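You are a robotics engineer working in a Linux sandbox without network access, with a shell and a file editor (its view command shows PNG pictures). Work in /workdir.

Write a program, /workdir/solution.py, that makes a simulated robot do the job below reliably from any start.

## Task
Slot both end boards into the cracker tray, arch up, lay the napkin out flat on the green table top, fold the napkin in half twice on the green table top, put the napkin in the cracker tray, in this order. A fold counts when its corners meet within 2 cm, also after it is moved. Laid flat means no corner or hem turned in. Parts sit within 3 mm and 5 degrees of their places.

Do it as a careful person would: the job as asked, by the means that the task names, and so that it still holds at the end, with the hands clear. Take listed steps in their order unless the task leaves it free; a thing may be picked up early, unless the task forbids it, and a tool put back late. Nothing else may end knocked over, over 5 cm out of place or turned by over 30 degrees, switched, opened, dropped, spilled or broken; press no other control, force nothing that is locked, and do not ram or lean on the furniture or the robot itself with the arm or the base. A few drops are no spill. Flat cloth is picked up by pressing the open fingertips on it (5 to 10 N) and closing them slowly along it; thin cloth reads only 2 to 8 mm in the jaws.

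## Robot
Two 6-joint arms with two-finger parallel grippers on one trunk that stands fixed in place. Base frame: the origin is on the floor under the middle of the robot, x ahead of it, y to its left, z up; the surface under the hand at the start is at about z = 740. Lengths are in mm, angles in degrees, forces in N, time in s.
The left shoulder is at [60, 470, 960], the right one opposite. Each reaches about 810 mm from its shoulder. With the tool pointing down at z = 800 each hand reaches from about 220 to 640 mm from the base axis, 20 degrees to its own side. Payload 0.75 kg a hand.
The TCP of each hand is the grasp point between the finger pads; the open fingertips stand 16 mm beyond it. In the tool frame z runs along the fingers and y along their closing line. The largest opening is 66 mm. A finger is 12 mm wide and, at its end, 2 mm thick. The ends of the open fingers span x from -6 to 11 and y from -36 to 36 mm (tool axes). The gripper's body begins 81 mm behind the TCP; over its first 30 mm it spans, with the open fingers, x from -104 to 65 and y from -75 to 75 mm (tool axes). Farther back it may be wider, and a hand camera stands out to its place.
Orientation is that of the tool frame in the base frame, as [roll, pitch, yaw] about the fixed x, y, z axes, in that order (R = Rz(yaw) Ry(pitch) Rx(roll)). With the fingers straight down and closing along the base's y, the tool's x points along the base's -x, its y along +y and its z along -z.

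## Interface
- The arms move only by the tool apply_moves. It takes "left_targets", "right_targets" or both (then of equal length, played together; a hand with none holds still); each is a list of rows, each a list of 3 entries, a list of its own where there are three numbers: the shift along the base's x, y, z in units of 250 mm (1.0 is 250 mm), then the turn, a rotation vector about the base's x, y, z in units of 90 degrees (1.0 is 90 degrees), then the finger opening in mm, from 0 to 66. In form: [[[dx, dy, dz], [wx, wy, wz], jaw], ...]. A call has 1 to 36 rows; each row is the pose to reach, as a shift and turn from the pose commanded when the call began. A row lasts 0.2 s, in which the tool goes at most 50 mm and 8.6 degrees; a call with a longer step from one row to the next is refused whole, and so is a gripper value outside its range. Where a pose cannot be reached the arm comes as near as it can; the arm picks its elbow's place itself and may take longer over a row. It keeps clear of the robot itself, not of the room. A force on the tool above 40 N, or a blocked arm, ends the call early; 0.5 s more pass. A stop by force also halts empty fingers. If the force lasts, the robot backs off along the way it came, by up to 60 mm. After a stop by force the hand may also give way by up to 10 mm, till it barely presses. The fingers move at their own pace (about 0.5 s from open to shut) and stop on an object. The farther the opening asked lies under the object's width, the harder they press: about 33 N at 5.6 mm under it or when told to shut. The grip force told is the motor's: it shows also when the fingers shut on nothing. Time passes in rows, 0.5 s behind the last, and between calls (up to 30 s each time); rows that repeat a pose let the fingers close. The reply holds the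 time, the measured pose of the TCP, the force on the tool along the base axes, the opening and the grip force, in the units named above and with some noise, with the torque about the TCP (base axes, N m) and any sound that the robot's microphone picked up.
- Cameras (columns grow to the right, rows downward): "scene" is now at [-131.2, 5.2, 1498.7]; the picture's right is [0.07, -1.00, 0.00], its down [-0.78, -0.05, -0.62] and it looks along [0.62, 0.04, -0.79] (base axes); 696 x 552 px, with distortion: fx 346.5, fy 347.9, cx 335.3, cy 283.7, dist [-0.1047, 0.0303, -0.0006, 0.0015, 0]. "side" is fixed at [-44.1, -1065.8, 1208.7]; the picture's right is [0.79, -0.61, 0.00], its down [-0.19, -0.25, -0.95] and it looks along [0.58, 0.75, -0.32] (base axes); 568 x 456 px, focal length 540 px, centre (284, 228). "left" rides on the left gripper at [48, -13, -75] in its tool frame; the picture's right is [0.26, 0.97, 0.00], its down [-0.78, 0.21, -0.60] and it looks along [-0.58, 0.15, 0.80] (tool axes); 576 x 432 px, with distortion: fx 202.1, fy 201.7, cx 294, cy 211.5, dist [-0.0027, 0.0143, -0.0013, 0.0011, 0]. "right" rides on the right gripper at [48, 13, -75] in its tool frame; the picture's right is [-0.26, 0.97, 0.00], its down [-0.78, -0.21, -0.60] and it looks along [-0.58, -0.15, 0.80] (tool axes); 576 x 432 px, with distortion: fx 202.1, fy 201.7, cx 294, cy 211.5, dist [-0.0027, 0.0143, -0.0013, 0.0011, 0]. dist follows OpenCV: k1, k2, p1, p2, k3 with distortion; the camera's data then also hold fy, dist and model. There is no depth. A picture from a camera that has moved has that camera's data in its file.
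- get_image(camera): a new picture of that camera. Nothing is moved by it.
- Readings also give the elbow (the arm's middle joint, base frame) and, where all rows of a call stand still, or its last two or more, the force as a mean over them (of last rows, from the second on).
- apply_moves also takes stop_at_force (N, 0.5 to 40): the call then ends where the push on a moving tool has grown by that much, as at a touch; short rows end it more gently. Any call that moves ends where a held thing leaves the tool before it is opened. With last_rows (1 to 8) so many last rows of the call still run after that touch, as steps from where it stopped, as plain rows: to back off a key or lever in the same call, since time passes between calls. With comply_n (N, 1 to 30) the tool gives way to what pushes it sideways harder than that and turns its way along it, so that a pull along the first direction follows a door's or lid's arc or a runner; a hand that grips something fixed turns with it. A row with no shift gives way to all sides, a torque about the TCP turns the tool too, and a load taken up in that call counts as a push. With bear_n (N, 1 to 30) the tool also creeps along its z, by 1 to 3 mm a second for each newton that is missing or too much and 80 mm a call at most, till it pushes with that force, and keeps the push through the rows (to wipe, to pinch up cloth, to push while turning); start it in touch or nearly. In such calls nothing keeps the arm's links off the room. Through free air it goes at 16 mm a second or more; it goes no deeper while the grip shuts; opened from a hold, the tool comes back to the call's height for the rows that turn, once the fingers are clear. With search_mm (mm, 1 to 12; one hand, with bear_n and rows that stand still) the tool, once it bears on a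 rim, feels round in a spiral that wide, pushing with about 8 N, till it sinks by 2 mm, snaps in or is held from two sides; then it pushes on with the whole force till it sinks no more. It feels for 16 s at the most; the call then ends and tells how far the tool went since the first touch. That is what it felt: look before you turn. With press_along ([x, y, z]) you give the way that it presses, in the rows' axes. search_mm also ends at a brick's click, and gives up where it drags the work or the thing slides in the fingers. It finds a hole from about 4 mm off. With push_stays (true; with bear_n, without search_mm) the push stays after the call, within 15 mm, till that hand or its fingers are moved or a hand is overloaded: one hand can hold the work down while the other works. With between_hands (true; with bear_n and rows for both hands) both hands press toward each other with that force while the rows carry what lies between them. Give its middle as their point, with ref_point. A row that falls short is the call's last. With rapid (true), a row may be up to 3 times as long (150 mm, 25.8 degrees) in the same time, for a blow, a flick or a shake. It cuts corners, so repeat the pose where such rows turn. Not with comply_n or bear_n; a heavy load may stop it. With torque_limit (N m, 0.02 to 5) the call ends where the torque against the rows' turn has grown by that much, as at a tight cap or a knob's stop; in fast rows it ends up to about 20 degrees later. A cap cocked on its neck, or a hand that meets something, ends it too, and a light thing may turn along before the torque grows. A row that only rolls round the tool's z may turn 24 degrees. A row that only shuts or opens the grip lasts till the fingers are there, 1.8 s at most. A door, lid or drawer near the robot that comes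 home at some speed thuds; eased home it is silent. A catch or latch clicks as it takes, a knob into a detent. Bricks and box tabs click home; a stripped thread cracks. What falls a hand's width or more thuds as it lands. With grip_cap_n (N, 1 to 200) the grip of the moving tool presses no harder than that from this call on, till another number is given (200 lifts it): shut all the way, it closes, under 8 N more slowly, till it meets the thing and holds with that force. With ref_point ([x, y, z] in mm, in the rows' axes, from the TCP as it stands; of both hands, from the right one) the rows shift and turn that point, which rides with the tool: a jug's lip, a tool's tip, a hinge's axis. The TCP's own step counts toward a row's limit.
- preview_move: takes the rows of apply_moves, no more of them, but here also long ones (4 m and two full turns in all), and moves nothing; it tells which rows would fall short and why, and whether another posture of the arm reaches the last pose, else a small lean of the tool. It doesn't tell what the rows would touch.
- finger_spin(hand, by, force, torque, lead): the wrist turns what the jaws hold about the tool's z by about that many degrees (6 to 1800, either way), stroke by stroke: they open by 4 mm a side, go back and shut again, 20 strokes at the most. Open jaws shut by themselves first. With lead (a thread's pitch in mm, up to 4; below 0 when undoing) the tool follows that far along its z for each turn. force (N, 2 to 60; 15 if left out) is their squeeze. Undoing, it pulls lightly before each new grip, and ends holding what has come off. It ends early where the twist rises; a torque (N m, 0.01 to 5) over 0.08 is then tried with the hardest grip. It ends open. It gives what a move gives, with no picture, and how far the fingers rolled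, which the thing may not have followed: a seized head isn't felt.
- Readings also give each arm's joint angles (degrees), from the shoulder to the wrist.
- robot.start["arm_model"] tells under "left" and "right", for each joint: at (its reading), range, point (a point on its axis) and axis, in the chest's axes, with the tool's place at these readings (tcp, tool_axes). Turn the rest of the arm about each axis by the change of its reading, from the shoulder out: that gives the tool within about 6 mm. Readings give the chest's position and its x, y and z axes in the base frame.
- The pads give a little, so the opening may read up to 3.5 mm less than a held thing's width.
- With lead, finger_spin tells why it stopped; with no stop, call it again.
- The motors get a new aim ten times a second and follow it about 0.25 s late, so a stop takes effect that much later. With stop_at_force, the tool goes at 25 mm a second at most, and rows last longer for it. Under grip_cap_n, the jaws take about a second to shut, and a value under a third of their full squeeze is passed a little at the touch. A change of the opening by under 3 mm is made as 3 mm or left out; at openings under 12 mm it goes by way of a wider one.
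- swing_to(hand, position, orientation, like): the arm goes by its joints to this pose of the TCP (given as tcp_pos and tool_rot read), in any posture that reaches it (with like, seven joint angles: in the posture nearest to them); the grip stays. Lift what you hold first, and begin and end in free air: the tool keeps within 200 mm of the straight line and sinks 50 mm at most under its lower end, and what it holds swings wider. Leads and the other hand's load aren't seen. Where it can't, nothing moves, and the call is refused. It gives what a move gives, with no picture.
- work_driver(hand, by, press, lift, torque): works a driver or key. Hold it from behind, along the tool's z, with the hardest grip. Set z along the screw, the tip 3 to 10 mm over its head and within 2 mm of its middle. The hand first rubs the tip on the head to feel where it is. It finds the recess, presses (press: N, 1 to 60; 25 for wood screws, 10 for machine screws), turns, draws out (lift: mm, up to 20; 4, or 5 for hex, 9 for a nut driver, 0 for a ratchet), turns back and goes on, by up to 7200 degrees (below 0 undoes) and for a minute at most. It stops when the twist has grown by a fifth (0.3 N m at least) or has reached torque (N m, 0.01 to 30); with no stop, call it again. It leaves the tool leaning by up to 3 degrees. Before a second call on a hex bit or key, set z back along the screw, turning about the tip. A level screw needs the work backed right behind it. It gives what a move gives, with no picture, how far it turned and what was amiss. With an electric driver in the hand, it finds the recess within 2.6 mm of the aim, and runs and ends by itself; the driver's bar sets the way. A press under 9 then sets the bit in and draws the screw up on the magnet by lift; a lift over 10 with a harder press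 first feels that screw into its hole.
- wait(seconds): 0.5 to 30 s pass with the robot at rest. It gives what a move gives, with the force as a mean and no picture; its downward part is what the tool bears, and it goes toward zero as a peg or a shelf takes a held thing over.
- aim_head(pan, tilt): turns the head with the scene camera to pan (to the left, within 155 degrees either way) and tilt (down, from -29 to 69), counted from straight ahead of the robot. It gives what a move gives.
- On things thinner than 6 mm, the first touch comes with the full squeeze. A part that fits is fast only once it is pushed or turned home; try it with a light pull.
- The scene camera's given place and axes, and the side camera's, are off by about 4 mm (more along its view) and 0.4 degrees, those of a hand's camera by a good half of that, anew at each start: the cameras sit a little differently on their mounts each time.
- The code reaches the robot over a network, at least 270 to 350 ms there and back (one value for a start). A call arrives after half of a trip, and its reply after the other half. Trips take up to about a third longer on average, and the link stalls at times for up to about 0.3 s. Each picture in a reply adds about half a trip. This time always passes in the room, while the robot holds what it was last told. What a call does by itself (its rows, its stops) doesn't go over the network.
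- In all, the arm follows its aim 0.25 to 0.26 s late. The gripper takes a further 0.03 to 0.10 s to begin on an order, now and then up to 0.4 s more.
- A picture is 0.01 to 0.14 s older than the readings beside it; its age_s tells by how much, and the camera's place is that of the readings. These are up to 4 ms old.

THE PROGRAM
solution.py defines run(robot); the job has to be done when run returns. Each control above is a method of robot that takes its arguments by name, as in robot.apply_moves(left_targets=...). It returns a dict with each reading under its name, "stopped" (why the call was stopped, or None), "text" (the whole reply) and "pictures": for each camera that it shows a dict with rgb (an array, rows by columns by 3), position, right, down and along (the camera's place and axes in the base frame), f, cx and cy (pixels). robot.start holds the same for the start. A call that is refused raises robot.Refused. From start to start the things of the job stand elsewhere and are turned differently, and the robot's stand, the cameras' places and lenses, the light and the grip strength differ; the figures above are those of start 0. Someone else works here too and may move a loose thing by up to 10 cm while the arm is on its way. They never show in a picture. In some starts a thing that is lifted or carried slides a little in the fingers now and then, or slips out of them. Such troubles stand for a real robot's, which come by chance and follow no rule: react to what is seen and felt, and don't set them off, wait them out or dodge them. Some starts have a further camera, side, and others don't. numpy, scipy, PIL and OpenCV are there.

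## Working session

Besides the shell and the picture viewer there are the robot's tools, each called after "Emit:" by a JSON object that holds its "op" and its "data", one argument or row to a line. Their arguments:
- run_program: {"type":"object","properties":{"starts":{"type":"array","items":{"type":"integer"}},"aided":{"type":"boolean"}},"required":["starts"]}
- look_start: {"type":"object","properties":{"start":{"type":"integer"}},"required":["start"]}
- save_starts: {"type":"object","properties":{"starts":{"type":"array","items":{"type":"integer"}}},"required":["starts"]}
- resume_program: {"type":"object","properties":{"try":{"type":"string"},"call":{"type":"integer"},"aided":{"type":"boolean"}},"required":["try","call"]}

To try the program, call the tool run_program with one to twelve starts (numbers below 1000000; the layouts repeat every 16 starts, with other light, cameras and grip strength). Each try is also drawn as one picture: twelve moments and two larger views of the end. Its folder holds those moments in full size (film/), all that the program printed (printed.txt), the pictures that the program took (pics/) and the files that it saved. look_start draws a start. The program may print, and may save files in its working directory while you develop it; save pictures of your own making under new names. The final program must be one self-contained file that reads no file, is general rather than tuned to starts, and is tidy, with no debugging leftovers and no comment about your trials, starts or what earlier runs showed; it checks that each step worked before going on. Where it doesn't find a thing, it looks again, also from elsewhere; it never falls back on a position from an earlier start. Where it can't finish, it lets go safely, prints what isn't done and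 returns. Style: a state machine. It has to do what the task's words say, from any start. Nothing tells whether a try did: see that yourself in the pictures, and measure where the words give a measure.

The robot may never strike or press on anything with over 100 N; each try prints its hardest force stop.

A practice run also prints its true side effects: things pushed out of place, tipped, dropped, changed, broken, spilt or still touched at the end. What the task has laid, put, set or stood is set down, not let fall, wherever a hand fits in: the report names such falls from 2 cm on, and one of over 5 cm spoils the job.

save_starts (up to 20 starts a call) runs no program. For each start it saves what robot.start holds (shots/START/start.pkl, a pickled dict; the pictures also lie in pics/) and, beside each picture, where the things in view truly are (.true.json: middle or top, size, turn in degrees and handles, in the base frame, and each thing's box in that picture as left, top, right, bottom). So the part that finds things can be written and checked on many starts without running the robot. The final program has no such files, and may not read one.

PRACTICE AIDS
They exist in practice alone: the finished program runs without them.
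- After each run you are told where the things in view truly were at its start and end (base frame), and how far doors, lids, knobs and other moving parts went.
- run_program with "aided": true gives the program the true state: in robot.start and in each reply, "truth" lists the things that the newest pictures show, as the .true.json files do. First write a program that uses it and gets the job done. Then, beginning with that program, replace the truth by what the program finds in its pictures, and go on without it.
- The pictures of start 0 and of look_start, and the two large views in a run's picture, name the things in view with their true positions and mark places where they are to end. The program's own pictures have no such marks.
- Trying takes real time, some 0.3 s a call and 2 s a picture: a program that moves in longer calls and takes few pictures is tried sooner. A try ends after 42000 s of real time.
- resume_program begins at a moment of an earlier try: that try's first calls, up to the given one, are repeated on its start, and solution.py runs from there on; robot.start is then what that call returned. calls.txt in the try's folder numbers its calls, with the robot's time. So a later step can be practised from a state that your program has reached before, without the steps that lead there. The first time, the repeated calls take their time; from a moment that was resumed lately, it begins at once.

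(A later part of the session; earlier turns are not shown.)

```bash
cd /workdir; cat src/a_geom.py src/c_robot.py src/e_reach.py
```

```text
"""Assembles the cracker tray, lays the napkin flat, folds it twice and puts it in the tray."""
import itertools
import math

import cv2
import numpy as np
from scipy import ndimage, optimize, spatial
from scipy.spatial.transform import Rotation

# ---------------------------------------------------------------- geometry (mm, degrees)

TABLE_Z = 740.0
UP = np.array([0.0, 0.0, 1.0])


def unit(v):
    v = np.asarray(v, float)
    return v / max(np.linalg.norm(v), 1e-9)


def heading(angle):
    """Level unit vector at this angle from the base's x."""
    return np.array([math.cos(math.radians(angle)), math.sin(math.radians(angle)), 0.0])


def bearing(v):
    return math.degrees(math.atan2(v[1], v[0]))


def wrap(angle, period=360.0):
    return (angle + period / 2) % period - period / 2


def turn(vector):
    """Rotation matrix of a rotation vector."""
    return cv2.Rodrigues(np.radians(np.asarray(vector, float)))[0]


def turn_vector(matrix):
    return Rotation.from_matrix(matrix).as_rotvec(degrees=True)


def rot_x(angle):
    c, s = math.cos(math.radians(angle)), math.sin(math.radians(angle))
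    return np.array([[1, 0, 0], [0, c, -s], [0, s, c]])


def rot_y(angle):
    c, s = math.cos(math.radians(angle)), math.sin(math.radians(angle))
    return np.array([[c, 0, s], [0, 1, 0], [-s, 0, c]])


def rot_z(angle):
    c, s = math.cos(math.radians(angle)), math.sin(math.radians(angle))
    return np.array([[c, -s, 0], [s, c, 0], [0, 0, 1]])


def pose(position=(0, 0, 0), rotation=None):
    out = np.eye(4)
    out[:3, 3] = position
    if rotation is not None:
        out[:3, :3] = rotation
    return out


def inverse(T):
    return pose(-T[:3, :3].T @ T[:3, 3], T[:3, :3].T)


def apply(T, points):
    return np.asarray(points, float) @ T[:3, :3].T + T[:3, 3]


def shifted(T, shift):
    return pose(T[:3, 3] + shift, T[:3, :3])


def blend(A, B, part):
    """The pose this part of the way from A to B."""
    swing = turn_vector(B[:3, :3] @ A[:3, :3].T)
    return pose(A[:3, 3] + part * (B[:3, 3] - A[:3, 3]), turn(part * swing) @ A[:3, :3])


def apart(A, B):
    """Distance and angle between two poses."""
    return np.linalg.norm(A[:3, 3] - B[:3, 3]), np.linalg.norm(turn_vector(A[:3, :3] @ B[:3, :3].T))


def yaw_of(T):
    return bearing(T[:3, 0])


# ---------------------------------------------------------------- arm kinematics

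SHOULDER = {"left": np.array([60.0, 470.0, 960.0]), "right": np.array([60.0, -470.0, 960.0])}
UPPER_ARM = np.array([60.0, 0.0, 300.0])
FOREARM, WRIST_TO_TCP, TIP = 300.0, 199.7, 16.0
JOINT_LOW = np.array([-175.0, -104.0, 14.0, -175.0, -105.0, -175.0])
JOINT_HIGH = np.array([175.0, 70.0, 178.0, 175.0, 126.0, 175.0])


def forward(hand, q):
    upper = rot_z(q[0]) @ rot_y(q[1])
    fore = upper @ rot_y(q[2])
    tool = fore @ rot_z(q[3]) @ rot_y(q[4]) @ rot_z(q[5])
    return pose(SHOULDER[hand] + upper @ UPPER_ARM + FOREARM * fore[:, 2] + WRIST_TO_TCP * tool[:, 2], tool)


def joints_for(hand, T):
    """Joint angles (elbow up, wrist unflipped) for a tool pose, or None beyond the arm's length."""
    wrist = T[:3, 3] - WRIST_TO_TCP * T[:3, 2] - SHOULDER[hand]
    upper, crank = np.linalg.norm(UPPER_ARM), math.degrees(math.atan2(UPPER_ARM[0], UPPER_ARM[2]))
    cosine = (wrist @ wrist - upper ** 2 - FOREARM ** 2) / (2 * upper * FOREARM)
    if abs(cosine) > 1:
        return None
    bend = math.acos(cosine)
    rise = math.atan2(math.hypot(wrist[0], wrist[1]), wrist[2]) - math.atan2(
        FOREARM * math.sin(bend), upper + FOREARM * cosine)
    q = [bearing(wrist), math.degrees(rise) - crank, math.degrees(bend) + crank]
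    M = (rot_z(q[0]) @ rot_y(q[1] + q[2])).T @ T[:3, :3]
    return np.array(q + [bearing(M[:, 2]), math.degrees(math.acos(np.clip(M[2, 2], -1, 1))),
                         bearing([-M[2, 0], M[2, 1]])])


# ---------------------------------------------------------------- the robot

class Setback(Exception):
    """A step did not work out; the state machine looks again and decides what to do."""


JOINT_AXES = (2, 1, 1, 2, 1, 2)
PAD_X = 4.2
CAMERA_AT = np.array([48.0, 0.0, -75.0])
BLADE = np.vstack([box([-1.0, 9.4], [0.0, 0.8], [TIP]),
                   [[-17.2, 4.4, -30], [22.5, 4.4, -30], [-13.0, 20.0, -30], [17.4, 23.5, -30]]])
FINGER_COVER = [np.vstack([box([-1, 10], [0, 2], [TIP]), box([-25], [6, 12], [-54]),
                           box([22], [4, 24], [-32]), box([24], [4, 30], [-62])]),
                np.vstack([box([-25, 22], [6, 58], [-70, -40]), box([31], [8, 44], [-70, -46])])]
HAND_COVER = [box([-35, 65], [-78, 78], [-125, -68]), box([-110, 40], [-35, 35], [-215, -100])]


def command_for(q, side):
    """What the soft joints must be told so as to stand at q, on this side (-1 to 1) of their dead bands."""
    upper = rot_y(q[1])
    fore = upper @ rot_y(q[2])
    levers = np.array([upper[0] @ UPPER_ARM, FOREARM * fore[0, 2],
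                       WRIST_TO_TCP * (fore @ rot_z(q[3]) @ rot_y(q[4]))[0, 2]]) / FOREARM
    shoulder, elbow = levers @ [1.0, 0.7, 0.3], levers @ [0.0, 1.0, 0.45]
    return q - [0, shoulder, 0.68 * elbow, 0, 0, 0] + side * [0.25, 0.18 + 0.43 * abs(shoulder), 0.5, 0.15, 0.22, 0.2]


def finger_parts(parts, gap):
    return [(part + [0, gap / 2, 0]) * [1, side, 1] for side in (1, -1) for part in parts]


def tool_pose(point, yaw, lean=0.0, toward=None):
    """The tool with its x toward the bearing yaw and its fingers leaning toward another (or the same) bearing."""
    toward = yaw if toward is None else toward
    return pose(point, turn(-heading(toward + 90) * lean) @ rot_z(yaw + 180) @ rot_y(180))


def tool_yaw(T):
    """The yaw that tool_pose was given for this pose."""
    axis = np.cross(T[:3, 2], -UP)
    return yaw_of(turn(unit(axis) * math.degrees(math.acos(np.clip(-T[2, 2], -1, 1)))) @ T[:3, :3])


def viewing_pose(target, eye, yaw, slant=0.0):
    """The tool with its camera at eye and the target this many degrees off the fingers' line, toward the tool's -x."""
    start = tool_pose((0, 0, 0), yaw, -slant, yaw + 180)[:3, :3]
    have, want = start @ rot_y(-slant)[:, 2], unit(np.asarray(target) - eye)
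    rotation = turn(unit(np.cross(have, want)) * math.degrees(math.acos(np.clip(have @ want, -1, 1)))) @ start
    return pose(eye - rotation @ CAMERA_AT, rotation)


def camera_pose(picture):
    u, _, v = np.linalg.svd(np.column_stack([picture["right"], picture["down"], picture["along"]]))
    return pose(picture["position"], u @ v)


class Arm:
    """One arm: its readings, and what is known about the errors in them."""

    def __init__(self, name, reply):
        self.name, self.jaw = name, 66.0
        self.offsets, self.mount = np.zeros(6), np.eye(4)
        self.side, self.floor = np.zeros(6), 0.0
        self.read(reply)

    def read(self, reply):
        rotation = Rotation.from_euler("xyz", reply[self.name + "_tool_rot"], degrees=True).as_matrix()
        self.reading = pose(reply[self.name + "_tcp_pos"], rotation)
        self.gap, self.force = reply[self.name + "_finger_gap"], np.array(reply[self.name + "_force"], float)
        told = np.delete(reply[self.name + "_joint angles"], 2) * ([-1, 1, 1, -1, 1, -1] if self.name == "left" else 1)
        exact = joints_for(self.name, self.reading)
        self.q = exact if exact is not None and np.abs(exact - told).max() < 1.5 else told

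    @property
    def pose(self):
        return forward(self.name, self.q + self.offsets)

    @property
    def tip(self):
        return apply(self.pose, [PAD_X, 0, TIP])

    def joints(self, T):
        q = joints_for(self.name, T)
        if q is None:
            raise Setback(f"a pose is out of the {self.name} arm's reach")
        return q - self.offsets

    def lead(self, rows):
        """The poses to command for rows of (joint angles, opening), each joint led through its dead band."""
        last, commands = self.q, []
        for q, jaw in rows:
            push = np.clip(np.abs(q - last) / 0.08 - 0.5, 0, 1)
            self.side, last = self.side + push * (np.sign(q - last) - self.side), np.where(push > 0, q, last)
            commands.append((forward(self.name, command_for(q, self.side)), jaw))
        return commands

    def slack(self, T):
        """Degrees left to the nearest joint's end or the wrist's straight posture; below 0 out of reach."""
        q = joints_for(self.name, T)
        if q is None:
            return -90.0
        q = q - self.offsets
        return min(np.min(q - JOINT_LOW), np.min(JOINT_HIGH - q), q[4] - 8.0)

    def nearest(self, T):
        """This pose, leaning outward as much as it takes to bring it within reach."""
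        axis = -heading(bearing(T[:3, 3] - SHOULDER[self.name]) + 90)
        leaning = (pose(T[:3, 3], turn(axis * lean) @ T[:3, :3]) for lean in (0, 4, 8, -8, 14, -14, 22, 32))
        return next((P for P in leaning if self.slack(P) > 1), T)

    def route(self, A, B):
        """Poses from A to B that turn about the vertical, the way that the wrist allows."""
        a, b = self.joints(A), self.joints(B)
        likely = (b - a) @ [1, 0, 0, -0.5, 0, -1]
        swing, poses = likely + wrap(tool_yaw(B) - tool_yaw(A) - likely), [A]
        for part in (0.2, 0.4, 0.6, 0.8):
            T = blend(A @ pose(rotation=A[:3, :3].T @ rot_z(part * swing) @ A[:3, :3]),
                      B @ pose(rotation=B[:3, :3].T @ rot_z((part - 1) * swing) @ B[:3, :3]), part)
            inward, plain = heading(bearing(SHOULDER[self.name] - T[:3, 3])), a + part * (b - a)
            nearer = (shifted(T, inward * step) for step in (0, 15, 30, 60, 90))
            poses.append(next((P for P in nearer if self.slack(P) > 1 and np.abs(self.joints(P) - plain).max() < 60),
                              forward(self.name, plain + self.offsets)))
        return poses + [B]

    def covers(self):
        """Convex hulls round the arm's links, in the base frame."""
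        q = self.q + self.offsets
        upper = pose(SHOULDER[self.name], rot_z(q[0]) @ rot_y(q[1]))
        fore = upper @ pose(UPPER_ARM, rot_y(q[2]))
        return ([apply(upper, box([-35, 35], [-55, 55], [-60, 330])),
                 apply(fore, box([-35, 35], [-50, 50], [-90, 130])), apply(fore, box([-38, 38], [-35, 35], [130, 330]))]
                + [apply(self.pose, part) for part in HAND_COVER + finger_parts(FINGER_COVER, self.gap)])


class Rig:
    """Moves the arms to true poses and takes pictures with calibrated cameras."""

    def __init__(self, robot):
        self.robot = robot
        self.left, self.right = Arm("left", robot.start), Arm("right", robot.start)
        self.head_error, self.head_doubt = np.eye(4), (5.0, 0.4)

    def call(self, control, **arguments):
        try:
            reply = getattr(self.robot, control)(**arguments)
        except self.robot.Refused as refusal:
            raise Setback(f"{control} was refused: {refusal}") from None
        if "left_tcp_pos" in reply:
            self.left.read(reply)
            self.right.read(reply)
        return reply

    def look(self, arm=None, shift=1.0, twist=0.4):
        """A picture from an arm's camera, or from the scene camera."""
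        name = "scene" if arm is None else arm.name
        picture = self.call("get_image", camera=name)["pictures"][name]
        if arm is None:
            shot = Shot(picture, Frame(camera_pose(picture) @ self.head_error, Play(*self.head_doubt)))
        else:
            hand = Frame(arm.pose, Play(shift, twist))
            shot = Shot(picture, Frame(inverse(arm.reading) @ camera_pose(picture) @ arm.mount, parent=hand))
            shot.hand = hand
            for part in finger_parts(FINGER_COVER, arm.gap):
                shot.hide(apply(arm.pose, part), 3)
        for other in (self.left, self.right):
            for part in other.covers() if other is not arm else ():
                shot.hide(part, 2)
        shot.trim_hidden()
        return shot

    def play(self, tracks, **options):
        """Runs rows (joint angles, opening) per arm, with long steps parted and in as many calls as it takes."""
        commands = {arm: [(forward(arm.name, command_for(arm.q, arm.side)), arm.jaw)] for arm in tracks}
        for rows in zip(*[arm.lead(rows) for arm, rows in tracks.items()]):
            count = math.ceil(max(np.max(np.divide(apart(done[-1][0], T), [48.0, 8.3]), initial=0.1)
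                                  for done, (T, _) in zip(commands.values(), rows)))
            for done, (T, jaw) in zip(commands.values(), rows):
                done += [(blend(done[-1][0], T, (k + 1) / count), jaw) for k in range(count)]
        for first in range(0, max(map(len, commands.values())) - 1, 36):
            parts = {arm: rows[first:first + 37] for arm, rows in commands.items()}
            reply = self.call("apply_moves", **options, **{arm.name + "_targets": [
                [((T[:3, 3] - start[:3, 3]) / 250).tolist(), (turn_vector(T[:3, :3] @ start[:3, :3].T) / 90).tolist(), float(jaw)]
                for T, jaw in rows] for arm, ((start, _), *rows) in parts.items()})
            for arm, rows in parts.items():
                arm.jaw = rows[-1][1]
            if reply["stopped"] or any(apart(arm.reading, rows[-1][0])[0] > 70 for arm, rows in parts.items()):
                break
        return reply

    def move(self, paths, jaw=None, speed=170.0, hold=0, by_joints=False, **options):
        """Moves arms together along paths of true poses, at this many mm a second at most."""
        paths = {arm: [arm.pose] + (path if isinstance(path, list) else [path]) for arm, path in paths.items()}
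        tracks = {arm: [] for arm in paths}
        for leg in range(1, len(next(iter(paths.values())))):
            curves = {arm: self.curve(arm, *path[leg - 1:leg + 1], by_joints) for arm, path in paths.items()}
            count = max(self.row_count(arm, curve, speed) for arm, curve in curves.items())
            for arm, curve in curves.items():
                opening = arm.jaw if jaw is None else jaw.get(arm, arm.jaw) if isinstance(jaw, dict) else jaw
                tracks[arm] += [(curve((k + 1) / count), opening) for k in range(count)]
        return self.play({arm: rows + rows[-1:] * hold for arm, rows in tracks.items()}, **options)

    @staticmethod
    def curve(arm, A, B, by_joints):
        if by_joints:
            a, b = arm.joints(A), arm.joints(B)
            return lambda part: a + part * (b - a)
        return lambda part: arm.joints(blend(A, B, part))

    @staticmethod
    def row_count(arm, curve, speed):
        poses = [forward(arm.name, curve(part)) for part in np.linspace(0, 1, 7)]
        length, angle = 6 * np.max([apart(a, b) for a, b in zip(poses, poses[1:])], axis=0)
        return max(math.ceil(length / min(speed * 0.2, 36.0)), math.ceil(angle / 6.2), 1)

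    def settle(self, goals, within=1.5, tries=2):
        """Corrects the arms until they stand this close to their goals."""
        for _ in range(tries):
            off = {arm: T for arm, T in goals.items() if np.dot(apart(arm.pose, T), [1.0, 1.5]) > within}
            if off:
                self.move(off, speed=80)

    def travel(self, goals, jaw=None, height=900.0):
        """Takes arms to poses by way of a safe height."""
        paths = {}
        for arm, goal in goals.items():
            paths[arm] = arm.route(*(self.raised(arm, T, height) for T in (arm.pose, goal))) + [goal]
        reply = self.move(paths, jaw, by_joints=True)
        for arm, goal in goals.items():
            if reply["stopped"] or apart(arm.pose, goal)[0] > 30:
                raise Setback(f"the {arm.name} arm did not arrive")

    @staticmethod
    def raised(arm, T, height):
        for part in (1.0, 0.75, 0.5, 0.25):
            higher = shifted(T, UP * part * max(height - T[2, 3], 0))
            if arm.slack(higher) > 0:
                return higher
        return T

    def grip(self, arms, jaw, **options):
        """Opens or shuts the fingers where the hands stand."""
        return self.play({arm: [(arm.q, jaw)] * 2 for arm in arms}, **options)


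# ---------------------------------------------------------------- the table at one look, and where the hands can go

PLATFORM_X, PLATFORM_TOP, NEAREST_TOUCH, LOW_THINGS = 176.0, 828.0, 230.0, 68.0
DOWN = [0.0, 0.0, -1.0]
PINCH_GAP, STROKE_GAP = 46.0, 12.0


def tip_pose(point, yaw, lean=0.0, toward=None):
    """Like tool_pose, for the point between the fingertips."""
    return tool_pose(point, yaw, lean, toward) @ pose([-PAD_X, 0, -TIP])


def touch_pose(point, yaw, lean, toward, gap):
    """Like tool_pose, for the lowest part of the fingertips."""
    rotation = tool_pose((0, 0, 0), yaw, lean, toward)[:3, :3]
    ends = box([-1.0, 9.4], [-gap / 2, gap / 2], [TIP]) @ rotation.T
    return pose(point - ends[ends[:, 2] < ends[:, 2].min() + 0.3].mean(axis=0), rotation)


def tip_of(T):
    return apply(T, [PAD_X, 0, TIP])


def tilt_of(T):
    """By how many degrees the fingertip on the tool's +y side stands higher than the other."""
    return math.degrees(math.asin(T[2, 1]))


def about_tips(T, swing):
    """The pose turned about its fingertips by a rotation vector."""
    return pose(tip_of(T) + turn(swing) @ (T[:3, 3] - tip_of(T)), turn(swing) @ T[:3, :3])


def tipped(T, angle):
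    """The pose with its tilt grown by this angle."""
    return about_tips(T, unit(np.cross(T[:3, 1], UP)) * angle)


def hand_points(gap):
    """Points on the outside of the hand behind the fingertips, in the tool's axes."""
    half, carriers = gap / 2, min(gap / 2 + 56, 75)
    return np.vstack([box([-8, 16], [-half - 11, half + 11], [-5]), box([-17, 23], [-half - 24, half + 24], [-30]),
                      box([-25, 31], [-carriers, 0, carriers], [-48]), box([70], [-25, 0, 25], [-72, -110]),
                      box([-35, 15, 62], [-76, -38, 0, 38, 76], [-78, -110]),
                      box([-106, -70], [-35, 0, 35], [-92, -130, -170, -215])])


def depth_in(mask):
    """For each cell, how many cells it lies inside the mask; below 0 outside."""
    return ndimage.distance_transform_edt(mask) - ndimage.distance_transform_edt(~mask)


def cloth_mask(shot, chart, z, allowed):
    """The chart's cells that the gingham covers: its yellow checks and what is not green round them."""
    pixels = chart.pixels(shot, z)
    red, yellow, light = (shot.sample(image, pixels) for image in (shot.red, shot.yellow, shot.light))
    other = (red > 0.095) & (red < 0.42) & (light * np.exp(red) > 0.8) & shot.clear(pixels) & allowed
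    checks = other & (yellow > 0.3)
    pale = other & (red < 0.24) & (light > 0.7)
    near = 18 / chart.cell
    other = grown(grown(other, 2), -2)
    parts = patches(grown(checks & grown(pale, near), 1.9 * near) & grown(other, -2))
    if not parts:
        return None
    core = max(parts, key=lambda part: np.sum(part & checks))
    if np.sum(core & checks) * chart.cell ** 2 < 250:
        return None
    return ndimage.binary_fill_holes(grown(core, 3) & other)


class Table:
    """The table top in a picture of the scene camera: the napkin, the free space and the height of all else."""

    def __init__(self, shot, tray):
        self.chart = chart = Chart((60, 960), (-760, 760), 2.0)
        green, top = table_region(shot, chart)
        pixels = chart.pixels(shot, TABLE_Z)
        light, self.yellow = shot.sample(shot.light, pixels), shot.sample(shot.yellow, pixels)
        self.red = shot.sample(shot.rgb[..., 0], pixels) / shot.table_rgb[0]
        lit = (green & (light > 0.8)).sum(axis=1)
        self.near = chart.x[np.argmax(lit > 0.45 * np.maximum(green.sum(axis=1), 200)), 0]
        top &= chart.x >= self.near
        rim = apply(tray, box([-127, 127], [-130, 130], [0, 45]))
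        beside = ~chart.polygon(np.vstack([rim, shot.on_level(shot.pixels(rim))]))
        self.cloth = cloth_mask(shot, chart, TABLE_Z + 1, grown(top, 12) & beside)
        free = green | ~shot.clear(pixels) | (False if self.cloth is None else grown(self.cloth, 4))
        free = grown(grown(free, 4), -4) & beside & top
        front = (chart.x < self.near + 8) & (chart.y < chart.y[top].max() - 10)
        self.berth = chart.cell * depth_in(free | front & beside)
        depth = chart.cell * ndimage.distance_transform_edt(~(free | front))
        paper = grown(grown(~free & (self.yellow < -0.09) & (light > 0.85), -3), 24)
        height = np.where(paper | ~top, np.minimum(3.3 * depth, 280), np.minimum(8 * depth, LOW_THINGS))
        height[~beside] = LOW_THINGS
        height[chart.polygon(apply(tray, box([-112, 112], [-107, 107], [0])))] = TRAY_FLOOR
        height[chart.x < PLATFORM_X] = PLATFORM_TOP - TABLE_Z
        self.height = TABLE_Z + ndimage.maximum_filter(height, 7)

    def at(self, image, points):
        cells = np.clip(self.chart.cells(points).round().astype(int), 0, np.array(image.shape) - 1)
        return image[cells[..., 0], cells[..., 1]]

    def admits(self, T, gap):
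        """Whether a hand at this pose keeps clear of the table and of what stands on it."""
        points = apply(T, hand_points(gap))
        return np.all(points[:, 2] > self.at(self.height, points) + 4)

    def crowding(self, points, margin, front):
        """By how many mm each set of points comes too near to other things, and reaches over this front line."""
        return (np.maximum(margin - self.at(self.berth, points).min(axis=-1), 0),
                np.maximum(front - points[..., 0].min(axis=-1), 0))

    def bears(self, arm, T, gap):
        """The arm's slack for setting the fingertips down in this pose; below 0 if it cannot."""
        if tip_of(T)[0] < max(NEAREST_TOUCH, self.near + 4):
            return -1.0
        slack = min(arm.slack(T), arm.slack(shifted(T, UP * 45))) - 3
        return slack if slack < 0 or self.admits(T, gap) else -1.0

    def stances(self, arm, point, along):
        """(cost, pose) for both open fingertips on the table about a point, closing along a bearing."""
        found = []
        for yaw, lean in itertools.product((along + 90, along - 90), range(-40, 41, 5)):
            T = touch_pose(np.array([point[0], point[1], TABLE_Z]), yaw, lean, yaw, PINCH_GAP)
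            slack = self.bears(arm, T, PINCH_GAP)
            if slack > 0:
                roll = max(abs(arm.joints(T)[5]) - 100, 0) / 50
                found.append(((lean / 25) ** 2 + max(11 - slack, 0) / 6 + roll ** 2, T))
        return found

    def holds(self, arm, point, yaw, last, twist):
        """(cost, pose) for the shut fingertips at a point in the air, coming from the last pose."""
        found, outward = [], bearing(np.asarray(point) - SHOULDER[arm.name])
        roll, low = arm.joints(last)[5], point[2] < TABLE_Z + 25
        leans = [(0, 0, 0)] + [(0, lean, outward + side) for lean in range(8, 81, 8)
                               for side in (0, -35, 35, -70, 70, -120, 120, 180) if abs(side) < 60 or lean < 40]
        leans += [(off, lean, yaw + off + side) for lean in range(6, 49, 6) for side in (0, 180)
                  for off in ({0, -twist, twist, -twist / 2, twist / 2} if low else (0,))]
        for off, lean, toward in leans:
            T = tip_pose(point, yaw + off, lean, toward)
            slack = arm.slack(T)
            if slack > 4 and abs(arm.joints(T)[5] - roll) < 120 and self.admits(T, PINCH_GAP if low else 12):
                found.append((lean / 30 + abs(off) / 40 + apart(T, last)[1] / 60 + max(14 - slack, 0) / 4
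                              + 2 * (low and askew(T)), T))
        return found

    def carry(self, start, stations, twist=0.0):
        """Paths of poses from the start poses through stations (per arm: fingertip point and yaw), or None."""
        paths, last = {arm: [] for arm in start}, start
        for station in stations:
            found = best_together({arm: self.holds(arm, *station[arm], last[arm], twist) for arm in start}, 12)
            if found is None or any(arm.slack(blend(last[arm], T, part)) < 1
                                    for arm, T in found[1].items() for part in (0.25, 0.5, 0.75)):
                return None
            last = found[1]
            for arm, T in last.items():
                paths[arm].append(T)
        return paths

    def strokes(self, arm, start, end):
        """(cost, first pose) for fingertips that slide over the table from one point to another."""
        found = []
        outward = bearing(max(start - SHOULDER[arm.name], end - SHOULDER[arm.name], key=np.linalg.norm))
        for off, lean, side in itertools.product((0, -40, 40, -80, 80), range(0, 55, 9), (0, -45, 45, 180)):
            first = touch_pose(start, outward + 180 + off, lean, outward + side, STROKE_GAP)
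            slack = self.bears(arm, shifted(first, end - start), STROKE_GAP) if lean or not side else -1.0
            for part in (0, 0.5):
                slack = slack if slack < 0 else min(slack, self.bears(arm, shifted(first, part * (end - start)), STROKE_GAP))
            if slack > 0:
                found.append(((lean / 25) ** 2 + (off / 90) ** 2 + max(11 - slack, 0) / 6, first))
        return found


def askew(T):
    return abs(tilt_of(T)) > 0.6


def hands_apart(poses, gap):
    if len(poses) < 2:
        return True
    return (math.dist(*(apply(T, [0, 0, -WRIST_TO_TCP]) for T in poses)) > 185
            and spatial.distance.cdist(*(apply(T, hand_points(gap)) for T in poses)).min() > 34)


def best_together(options, gap):
    """The cheapest (cost, pose per arm) of each arm's options with which the hands keep apart, or None."""
    lists = [sorted(found, key=lambda option: option[0])[:24] for found in options.values()]
    for choice in sorted(itertools.product(*lists), key=lambda choice: sum(option[0] for option in choice)):
        if hands_apart([option[1] for option in choice], gap):
            return sum(option[0] for option in choice), {arm: option[1] for arm, option in zip(options, choice)}
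    return None
```

```bash
cd /workdir; cat src/g_cloth.py src/h_plans.py
```

```text
# ---------------------------------------------------------------- the napkin as the scene camera shows it

SIDE, CHECK_PERIOD = 340.0, 29.4


class Cloth:
    """The napkin's outline on the table, the four straight sides that fit it best, and the run of its checks."""

    def __init__(self, table):
        self.chart = table.chart
        self.outline = self.find_outline(table)
        mask = np.zeros(table.cloth.shape, np.uint8)
        mask = cv2.fillPoly(mask, [np.round(self.chart.cells(self.outline)[:, ::-1] * 16).astype(np.int32)], 1, shift=4) > 0
        self.points = self.chart.place(np.argwhere(mask))
        self.share = cv2.contourArea(self.outline[:, :2].astype(np.float32)) / SIDE ** 2
        self.middle = self.points.mean(axis=0)
        self.depth = self.chart.cell * (depth_in(mask) - np.where(mask, 1, 0))
        self.hull = np.sort(spatial.ConvexHull(self.outline[:, :2]).vertices)
        self.grain = self.find_grain(table.yellow, mask)
        self.corners, self.ragged = self.fit_sides()
        self.lengths = np.linalg.norm(np.roll(self.corners, -1, axis=0) - self.corners, axis=1)
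        self.blunt = spatial.distance.cdist(self.corners, self.outline).min(axis=1)
        self.peaks = self.outline[(self.outline @ (self.corners - np.roll(self.corners, 2, axis=0)).T).argmax(axis=0)]
        self.skew = np.linalg.norm(self.corners[0] - self.corners[2]) - np.linalg.norm(self.corners[1] - self.corners[3])

    def find_outline(self, table):
        """Points round the cloth, counter-clockwise, where the picture's red falls off most steeply."""
        contour = max(cv2.findContours(table.cloth.astype(np.uint8), cv2.RETR_LIST, cv2.CHAIN_APPROX_NONE)[0], key=len)
        contour = contour[:, 0, ::-1].copy()
        rough = self.chart.place(contour if cv2.contourArea(contour, oriented=True) > 0 else contour[::-1])
        rough = ndimage.gaussian_filter1d(rough, 1.0, axis=0, mode="wrap")
        outward = np.cross(ndimage.gaussian_filter1d(rough, 2.0, axis=0, order=1, mode="wrap"), UP)
        outward /= np.linalg.norm(outward, axis=1, keepdims=True) + 1e-9
        steps = np.arange(-8.0, 4.1)
        red = self.chart.value(table.red, (rough[:, None] + steps[:, None] * outward[:, None]).reshape(-1, 3))
        fall = np.maximum(-np.diff(red.reshape(len(rough), -1), axis=1), 0) ** 2 + 1e-5
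        fall = ndimage.gaussian_filter1d(fall, 1.0, axis=0, mode="wrap")
        return rough + outward * (fall @ (steps[1:] - 0.5) / fall.sum(axis=1))[:, None]

    def find_grain(self, yellow, mask):
        """Per cell a complex number: its angle is four times the checks' bearing, its size (to 1) how plain they are."""
        window = ndimage.find_objects(mask.astype(np.uint8))[0]
        inside, x, y = grown(mask, -1)[window], self.chart.x[window], self.chart.y[window]

        def mean(image):
            return cv2.GaussianBlur((image * inside).astype(np.float32), (0, 0), 17 / self.chart.cell)

        weight = mean(1.0) + 1e-3
        signal, grain = yellow[window] - mean(yellow[window]) / weight, np.zeros(mask.shape, complex)
        for angle in range(0, 180, 10):
            phase = 2 * math.pi / CHECK_PERIOD * (x * heading(angle)[0] + y * heading(angle)[1])
            power = mean(signal * np.cos(phase)) ** 2 + mean(signal * np.sin(phase)) ** 2
            grain[window] += power * np.exp(4j * math.radians(angle))
        grain[window] /= weight * mean(signal ** 2) + 1e-6
        return grain

    def fit_sides(self):
        """Corners (counter-clockwise from near right), and how far the outline strays from the side after each."""
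        yaw = wrap(cv2.minAreaRect(self.outline[self.hull, :2].astype(np.float32))[2], 90)
        normals = np.array([heading(yaw - 90 + 90 * k) for k in range(4)])
        behind = (self.outline @ normals.T).max(axis=0) - self.outline @ normals.T
        lines, ragged = [], []
        for k, normal in enumerate(normals):
            along = np.cross(UP, normal)
            points = self.outline[behind.argmin(axis=1) == k]
            if len(points) < 8:
                points = self.outline[np.argsort(behind[:, k])[:8]]
            u, v = points @ along, points @ normal
            slope, level = 0.0, np.percentile(v, 70)
            for scale in (12, 6, 3, 2):
                slope, level = np.polyfit(u, v, 1, w=1 / (1 + ((v - slope * u - level) / scale) ** 2))
            slope = np.clip(slope, -0.6, 0.6)
            lines.append(np.r_[(normal - slope * along)[:2], level])
            ragged.append(np.percentile(np.abs(v - slope * u - level), 97))
        lines = np.array(lines)
        corners = [np.linalg.solve(lines[[k - 1, k], :2], lines[[k - 1, k], 2]) for k in range(4)]
        return np.c_[corners, np.full(4, TABLE_Z)], np.array(ragged)

    @property
    def nearly_open(self):
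        return self.share > 0.8 and self.lengths.min() > 260 and self.blunt.max() < 45

    def flaws(self, front):
        """How far the napkin is from lying flat and square behind this front line; under 1 it does."""
        return max((SIDE - self.lengths.min()) / 8, self.blunt.max() / 10, self.ragged.max() / 8, abs(self.skew) / 14,
                   (1 - self.share) / 0.03, (front + 8 - self.outline[:, 0].min()) / 4)

    def tips(self):
        """Indices of the outline's points at which its convex hull turns."""
        kept = self.hull
        while len(kept) > 3:
            before, here, after = (self.outline[np.roll(kept, step)] for step in (1, 0, -1))
            areas = np.cross(here - before, after - here)[:, 2]
            if np.min(areas / np.linalg.norm(after - before, axis=1)) > 6:
                break
            kept = np.delete(kept, np.argmin(areas / np.linalg.norm(after - before, axis=1)))
        return kept

    def edges(self, leading):
        """(cost, start, end) of stretches of the outline, counter-clockwise; the more like a whole hem, the cheaper."""
        found = []
        for i, j in itertools.permutations(self.tips(), 2):
            a, b = self.outline[i], self.outline[j]
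            length, along = np.linalg.norm(b - a), unit(b - a)
            outward = np.cross(along, UP)
            off = (np.roll(self.outline, -i, axis=0)[:(j - i) % len(self.outline) + 1] - a) @ outward
            if not 140 < length < 420 or off.max() > 50:
                continue
            strip = a + np.linspace(0.1, 0.9, 12)[:, None] * (b - a) - 16 * outward
            turned = (self.grain * np.exp(-4j * math.radians(bearing(along)))).real
            beyond = np.mean(np.abs((self.points[::7] - (a + b) / 2) @ along) > length / 2 + 10)
            found.append((abs(length - SIDE) / (20 if self.nearly_open else 45) + np.mean(np.maximum(off, -0.6 * off)) / 5 + 6 * beyond
                          + 2.5 * (1 - min(self.chart.value(turned, strip).mean(), 1)) + 2 * max(outward @ leading, 0), a, b))
        return sorted(found, key=lambda edge: edge[0])

    def spot(self, target, along, gap, margin):
        """The point nearest the target at which both open fingertips stand this far inside the outline."""
        steps = np.arange(-90, 91, 2.0)
        points = (target + np.stack(np.meshgrid(steps, steps, [0.0]), axis=-1)).reshape(-1, 3)
        depth = [self.chart.value(self.depth, points + part * gap / 2 * heading(along)) for part in (-1, 0, 1)]
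        points = points[np.min(depth, axis=0) >= margin]
        return points[np.linalg.norm(points - target, axis=1).argmin()] if len(points) else None


# ---------------------------------------------------------------- plans for the napkin

CORNER_INSET, HEM_INSET, HEMS_INSET, CREASE_INSET, STACK_INSET = 15.0, 13.0, 16.0, 22.0, 21.0
WHOLE_HANG, HALF_HANG, STACK_HANG, WHOLE_SPAN = 290.0, 155.0, 180.0, 298.0
DRAW_GAP, HEM_DRAW, HEM_LEAD = 36.0, 40.0, 35.0


class Lay:
    """A way to lay down cloth that hangs from the hands: they come down while they draw it along the table."""

    def __init__(self, end, line, way, run):
        self.end, self.line, self.way, self.run = np.array([end[0], end[1], TABLE_Z]), line, way, run
        self.across, self.travel = heading(line), heading(line + 90 * way)

    def rectangle(self, width, length):
        """Points round the patch of table that reaches back from the hands' last place."""
        u, v = np.meshgrid(np.linspace(-length, 0, 13), np.linspace(-width / 2, width / 2, 13))
        rim = (np.abs(v) == width / 2) | (u == 0) | (u == -length)
        return self.end + u[rim, None] * self.travel + v[rim, None] * self.across

    def descent(self, length, low):
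        """Marks (way still to go, height) for the point between the hands, from hanging free to this low one."""
        first, second = np.array([[self.run, length + 12], [self.run - 45, length - 18]])
        return [first, second, (second + low) / 2, low]

    def fold_course(self):
        return self.places(self.descent(HALF_HANG, (max(self.run - 1.3 * HALF_HANG - 30, 12), 15)) + [(0, 6)])

    def hem_course(self, length=WHOLE_HANG, lead=HEM_LEAD, draw=HEM_DRAW):
        """For cloth held near its leading end: the hands set it down short of its place and then draw it on."""
        return self.places(self.descent(length, (lead + draw - 4, 20)) + [(lead + draw, 3), (lead, 3)])

    def places(self, marks):
        return [self.end - back * self.travel + UP * height for back, height in marks]


class Pair:
    """Two hands that hold cloth between them, and how each is turned to the line from right to left."""

    def __init__(self, poses, ease=2.0):
        self.poses, self.ease = poses, ease
        left, right = (tip_of(T) for _, T in sorted(poses.items(), key=lambda item: item[0].name))
        self.middle, self.line, self.span = (left + right) / 2, bearing(left - right), np.linalg.norm((left - right)[:2])

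    def station(self, middle, line=None):
        swing = 0.0 if line is None else wrap(line - self.line)
        half = heading(self.line + swing) * (self.span - self.ease) / 2
        return {arm: (middle + (half if arm.name == "left" else -half) + UP * arm.floor, tool_yaw(T) + swing)
                for arm, T in self.poses.items()}

    def outward(self, arm):
        return heading(self.line) * (1 if arm.name == "left" else -1)


def strain(lay, span, height, lead=0.0):
    """A cost that grows as the hands get toward the end of their reach in a lay."""
    cost = 0.0
    for middle, easy in ((lay.end - lead * lay.travel, 640), (lay.end - lay.run * lay.travel, 770 - 0.15 * height)):
        for name, sign in (("left", 0.5), ("right", -0.5)):
            cost += (max(math.dist((middle + sign * span * lay.across)[:2], SHOULDER[name][:2]) - easy, 0) / 35) ** 2
    return cost


def pinch_strain(name, point, ridge):
    """A rough cost of an arm's reach for a pinch whose ridge runs in this direction."""
    x, y = (point - SHOULDER[name])[:2]
    along, across = abs(x * ridge[0] + y * ridge[1]), x * ridge[1] - y * ridge[0]
    return (max(math.hypot(max(along - 110, 0), across) - 550, 0) / 12) ** 2


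def lays(table, width, length, lines, ways, runs, overhang):
    """(cost, lay) of the lays that leave cloth of this size on the free table; overhang is the mm that cost 1."""
    ends = np.stack(np.meshgrid(np.arange(230, 700, 10.0), np.arange(-130, 300, 12.0), [0.0]), axis=-1).reshape(-1, 1, 3)
    front = max(table.near, NEAREST_TOUCH - 12)
    for line, way in itertools.product(lines, ways):
        shape = Lay((0, 0), line, way, 0)
        near, over = table.crowding(ends + shape.rectangle(width, length), 12, front + 8)
        costs = near / 6 + over / overhang + table.crowding(ends + shape.rectangle(width, 1), 0, front + 20)[1]
        swept = [table.crowding(ends + shape.rectangle(width, run), 4, PLATFORM_X + 22) for run in runs]
        swept = np.array([(near + over) / 10 + (max(runs) - run) / 35 for (near, over), run in zip(swept, runs)])
        costs = costs + swept.min(axis=0)
        for k in np.flatnonzero(costs < costs.min() + 6):
            yield costs[k], Lay(ends[k, 0], line, way, runs[swept[:, k].argmin()])


def best_lay(table, pair, ranked, course_of, outlook=lambda lay: 0.0, lift=True, twist=0.0):
    """The best (cost, lay, paths) of the first few (cost, lay) that are unlike each other; outlook adds a cost."""
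    plans, tried = [], []
    for cost, lay in sorted(ranked, key=lambda item: item[0]):
        if len(tried) >= 30 or plans and (len(tried) >= 8 or min(plan[0] for plan in plans) < cost + 0.6):
            break
        if any(np.linalg.norm(lay.end - other.end) + 100 * np.linalg.norm(lay.travel - other.travel) < 22 for other in tried):
            continue
        tried.append(lay)
        ahead, course = outlook(lay), course_of(lay)
        top = np.array([pair.middle[0], pair.middle[1], course[0][2]])
        stations = [pair.station(pair.middle + UP * 30), pair.station(top)] if lift else []
        stations.append(pair.station((top + course[0]) / 2 + UP * 15, pair.line + wrap(lay.line - pair.line) / 2))
        stations += [pair.station(place, lay.line) for place in course]
        paths = ahead < np.inf and table.carry(pair.poses, stations, twist)
        if paths:
            plans.append((cost + ahead + 0.7 * sum(askew(path[-1]) for path in paths.values()), lay, paths))
    return min(plans, key=lambda plan: plan[0], default=None)


def free_middle(table):
    """The middle of the place where the napkin has most room to lie open within both arms' reach."""
    def cost(item):
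        return item[0] + (np.linalg.norm(item[1].end - [400 + SIDE / 2, 50, TABLE_Z]) / 50) ** 2

    lay = min(lays(table, SIDE + 20, SIDE, [90], [-1], [SIDE], 6), key=cost)[1]
    return lay.end - SIDE / 2 * lay.travel


def openings(table, home, way, span):
    """(cost, lay) of the lays that spread the whole napkin, toward the robot (way 1) or away from it."""
    return [(cost + (np.linalg.norm(lay.end - SIDE / 2 * lay.travel - home) / 45) ** 2
             + ((lay.line - 90) / 25) ** 2 + strain(lay, span, WHOLE_HANG, HEM_LEAD), lay)
            for cost, lay in lays(table, SIDE + 10, SIDE, (70, 80, 90, 100, 110), [way], (360, 385, 410), 8)]


def hem_first(table, paths, travel):
    """The paths of a hem course with the fingers pointing ahead while they come down, so that the hem lands ahead."""
    def pointing(arm, T):
        ahead = math.degrees(math.asin(T[:3, 2] @ travel))
        turned = (about_tips(T, np.cross(travel, UP) * max(lean - ahead, 0)) for lean in (26, 18, 10))
        return next((P for P in turned if arm.slack(P) > 3 and table.admits(P, 2)), T)

    return {arm: path[:-3] + [pointing(arm, T) for T in path[-3:-1]] + path[-2:] for arm, path in paths.items()}


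def plan_opening(table, pair, home, way):
    """(lay, paths) that lay hanging cloth out open, in this way if it can be."""
    for way in (way, -way):
        plan = best_lay(table, pair, openings(table, home, way, pair.span), Lay.hem_course, lift=False, twist=36)
        if plan:
            return plan[1], hem_first(table, plan[2], plan[1].travel)
    raise Setback("there is no room to lay the napkin out")


def plan_lift(table, pair, home):
    """Paths that lift held cloth off the table, with the hands side by side over its free middle; or None."""
    top = np.array([min(home[0], 420), min(home[1], 90), TABLE_Z + SIDE + 30])
    swing = wrap(90 - pair.line)
    return table.carry(pair.poses, [pair.station(pair.middle + UP * 30)] + [
        pair.station(pair.middle + (top - pair.middle) * [part ** 2, part ** 2, part], pair.line + swing * part ** 2)
        for part in (0.45, 0.75, 1.0)])


def edge_grasps(table, cloth, arms, a, b, margin):
    """(cost, poses) to pinch the cloth at both ends of a stretch of its outline, for either order of the hands."""
    ends, found = [], []
    for tip, along in ((a, unit(b - a)), (b, unit(a - b))):
        spots = [(cloth.spot(tip, bearing(along) + 90 + skew, PINCH_GAP, margin), skew) for skew in (0, -15, 15, -30, 30, -50, 50)]
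        ends.append((tip, along, [(spot, skew) for spot, skew in spots if spot is not None]))
    for order in (ends, ends[::-1]):
        if order[0][1][1] < 0.3:
            found.append(best_together({arm: [
                (0.5 * cost + (abs(skew) / 25) ** 1.5 + max(np.linalg.norm(spot - tip) - 44, 0) / 15, T) for spot, skew in spots
                for cost, T in table.stances(arm, spot, bearing(along) + 90 + skew)]
                for arm, (tip, along, spots) in zip(arms, order)}, PINCH_GAP))
    return [grasp for grasp in found if grasp and Pair(grasp[1]).span > 110]


def plan_hang(table, cloth, arms, home, leading, margin):
    """(poses, way to lay) for the best edge to lift the napkin by; or None."""
    lay_cost = {way: min(cost for cost, _ in openings(table, home, way, WHOLE_SPAN)) for way in (1, -1)}
    plans = []
    for cost, a, b in cloth.edges(leading)[:8]:
        if plans and cost > min(plan[0] for plan in plans) - 0.3:
            break
        for effort, poses in edge_grasps(table, cloth, arms, a, b, margin):
            pair = Pair(poses)
            way = 1 if np.cross(b - a, UP) @ heading(pair.line + 90) > 0 else -1
            if plan_lift(table, pair, home):
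                plans.append((cost + 0.4 * effort + 0.15 * (lay_cost[way] - min(lay_cost.values())), poses, way))
    return min(plans, key=lambda plan: plan[0])[1:] if plans else None


def plan_drag(table, cloth, arms, goal):
    """{arm: (first pose, shift)} for a stroke that slides the napkin toward a goal by its foremost part; or None."""
    shift, options = goal - cloth.middle, []
    inner = cloth.points[table.chart.value(cloth.depth, cloth.points) > 16]
    for arm, ahead in itertools.product(arms, (200, 50, 0) if len(inner) else ()):
        start = inner[np.linalg.norm(inner - cloth.middle - ahead * unit(shift), axis=1).argmin()]
        for part in (1.0, 0.8, 0.6):
            found = table.strokes(arm, start, start + part * shift)
            options += [(cost + 10 * (1 - part) + (200 - ahead) / 150, {arm: (T, part * shift)}) for cost, T in found]
            if found:
                break
    return min(options, key=lambda option: option[0])[1] if options else None


def hem_pull(table, cloth, arms, hem):
    """(cost, strokes) that pull a hem straight and out to where it belongs, or None."""
    a, b, c, d = np.roll(cloth.corners, -hem, axis=0)
    peaks, along = np.roll(cloth.peaks, -hem, axis=0)[:2], unit(b - a + c - d)
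    outward = np.cross(along, UP)
    starts = [cloth.spot(peak, 0, 0, 13) for peak in peaks]
    goals = (c + d) / 2 + SIDE * outward + np.outer([-1, 1], along) * (SIDE / 2 + 3)
    least = np.max((peaks - goals) @ outward)
    for extra in (28, 18, 8, -4, -20, -40):
        ends = goals + outward * max(extra, least)
        shifts, found = ends - peaks, []
        if table.at(table.berth, ends).min() < 4 or ends[:, 0].min() < table.near + 4:
            continue
        for order in ([0, 1], [1, 0]):
            if unit(starts[order[0]] - starts[order[1]])[1] > -0.3:
                choice = best_together({arm: table.strokes(arm, starts[k], starts[k] + shifts[k])
                                        for arm, k in zip(arms, order)}, STROKE_GAP)
                if choice:
                    found.append((choice[0] + (28 - extra) / 10, {arm: (choice[1][arm], shifts[k]) for arm, k in zip(arms, order)}))
        if found:
            return min(found, key=lambda option: option[0])
    return None


def plan_smoothing(table, cloth, arms, pulled):
    """(strokes, outward direction) for the hem that most needs pulling, given the directions pulled so far; or None."""
    plans = []
    for hem in range(4):
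        a, b, c, d = np.roll(cloth.peaks, -hem, axis=0)
        outward = unit(a + b - c - d)
        pull = hem_pull(table, cloth, arms, hem)
        if pull and max(np.linalg.norm(shift) for _, shift in pull[1].values()) > 10:
            drawn = sum(shift @ outward for _, shift in pull[1].values())
            gain = (1.5 * max(SIDE - math.dist(a, b), 0) + cloth.ragged[hem] + 0.4 * abs(cloth.skew)
                    + 0.5 * min(max(2 * SIDE - math.dist(a, d) - math.dist(b, c), 0), 0.6 * drawn))
            plans.append((pull[0] - gain * 0.35 ** sum(outward @ old > 0.7 for old in pulled), pull[1], outward))
    return min(plans, key=lambda plan: plan[0])[1:] if plans else None


def fold_grasp(table, arms, ends, insets, skews=(0, -12, 12, -24, 24)):
    """The best (cost, poses) to pinch a fold line this far inside its two ends, or None."""
    found = []
    for order in ([0, 1], [1, 0]):
        inward = unit(ends[order[1]] - ends[order[0]])
        if inward[1] < 0.3:
            found.append(best_together({arm: [(cost + (skew / 15) ** 2, T) for skew in skews for cost, T in table.stances(
                arm, ends[k] + sign * inward * (insets[k] + PINCH_GAP / 2 * math.sin(math.radians(abs(skew)))),
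                bearing(inward) + 90 + skew)] for arm, k, sign in zip(arms, order, (1, -1))}, PINCH_GAP))
    return min((f for f in found if f), key=lambda f: f[0], default=None)


def stack_grasps(table, arm, corner, inward):
    """(cost, pose) to pinch the folded napkin at the corner where its four corners lie."""
    found, tip = [], corner + inward * math.sqrt(2) * STACK_INSET
    for skew in (0, -22, 22, -45, 45):
        point = tip + heading(bearing(inward) + skew) * PINCH_GAP / 2
        found += [(cost + abs(skew) / 25, T) for cost, T in table.stances(arm, point, bearing(inward) + skew)]
    return sorted(found, key=lambda option: option[0])


def next_fold(table, arms, lay, roughly):
    """The cost of pinching the napkin for its second fold after this lay."""
    ends = np.array([lay.end + 12 * lay.travel, lay.end - HALF_HANG * lay.travel])
    if roughly:
        return min(pinch_strain("left", left, lay.travel) + pinch_strain("right", right, lay.travel)
                   for left, right in (ends, ends[::-1]) if left[1] > right[1] - 45)
    grasp = fold_grasp(table, arms, ends, (CREASE_INSET, HEMS_INSET), (0,))
    return 0.4 * grasp[0] if grasp else np.inf


def next_carry(table, arm, lay, side, roughly):
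    """The cost of pinching the napkin's four corners after this lay, with the first fold's hems to this side."""
    corner, inward = lay.end - HALF_HANG * lay.travel + side * lay.across * SIDE / 4, unit(lay.travel - side * lay.across)
    if roughly:
        return pinch_strain(arm.name, corner + 50 * inward, np.cross(inward, UP)) / 4
    grasps = stack_grasps(table, arm, corner, inward)
    return 0.4 * grasps[0][0] if grasps else np.inf


def plan_fold(table, arms, corners, open_side):
    """(grasp poses, lay, paths) that halve the napkin; open_side is where the hems of a first fold lie, or None."""
    middles, second = (corners + np.roll(corners, -1, axis=0)) / 2, open_side is not None
    choices = sorted((middles[[0, 2]], middles[[1, 3]]), key=lambda ends: np.linalg.norm(ends[0] - ends[1]))
    if second:
        grasps = [fold_grasp(table, arms, sorted(choices[0], key=lambda end: end @ open_side), (CREASE_INSET, HEMS_INSET))]
    else:
        grasps = [fold_grasp(table, arms, ends, (HEM_INSET, HEM_INSET)) for ends in choices]
    for _, poses in sorted(filter(None, grasps), key=lambda grasp: grasp[0]):
        pair = Pair(poses, ease=10.0)

        def outlook(lay, roughly=False):
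            if second:
                return next_carry(table, arms[1], lay, np.sign(open_side @ heading(pair.line)), roughly)
            return next_fold(table, arms, lay, roughly)

        lines = [line for line in pair.line + np.arange(-90, 91, 15) if -10 < wrap(line - 90) + 90 < 190]
        goal = np.array([400, 20, TABLE_Z] if second else [430, 75, TABLE_Z])
        ranked = [(cost + (np.linalg.norm(lay.end - 70 * lay.travel - goal) / 70) ** 2 + strain(lay, pair.span, HALF_HANG)
                   + (wrap(lay.line - pair.line) / 50) ** 2 + outlook(lay, True), lay)
                  for cost, lay in lays(table, pair.span + 30, HALF_HANG + 8, lines, (1, -1), (200, 225, 250), 1)]
        plan = best_lay(table, pair, ranked, Lay.fold_course, outlook)
        if plan:
            return poses, plan[1], plan[2]
    raise Setback("there is no way to fold the napkin where it lies")


def plan_stowing(table, arm, corner, inward, tray):
    """(grasp pose, lay, paths) that carry the folded napkin by a corner and lay it along a diagonal of the tray."""
    plans, high = [], TABLE_Z + LOW_THINGS + STACK_HANG + 50
    for cost, T in stack_grasps(table, arm, corner, inward)[:12:3]:
        start = tip_of(T)
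        for diagonal in yaw_of(tray) + np.array([45, 135, 225, 315]):
            lay = Lay(tray[:3, 3] + heading(diagonal) * (SIDE / 2 / math.sqrt(2) + 5), diagonal - 90, 1, SIDE / math.sqrt(2) + 24)
            course = [place + UP * TRAY_FLOOR for place in lay.hem_course(STACK_HANG, math.sqrt(2) * STACK_INSET + DRAW_GAP / 2, 22)]
            over = np.array([course[0][0], course[0][1], high])
            top = np.array([start[0], start[1], high]) + inward * 60
            swing = wrap(diagonal + 180 - bearing(inward))
            for swing in (swing, swing - 360 * np.sign(swing))[:1 + (abs(swing) > 120)]:
                marks = [(start + UP * 30, 0), (top, 0)] + [(top + part * (over - top), part) for part in (0.33, 0.67, 1)]
                paths = table.carry({arm: T}, [{arm: (place + UP * arm.floor, tool_yaw(T) + part * swing)}
                                               for place, part in marks + [(place, 1) for place in course]], 20)
                if paths:
                    last = paths[arm][-1]
                    plans.append((cost + abs(swing) / 120 + 8 * (1 + last[2, 2]) + 2 * askew(last), T, lay, paths))
    if not plans:
        raise Setback("there is no way to take the napkin to the tray")
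    _, T, lay, paths = min(plans, key=lambda plan: plan[0])
    return T, lay, hem_first(table, paths, lay.travel)
```

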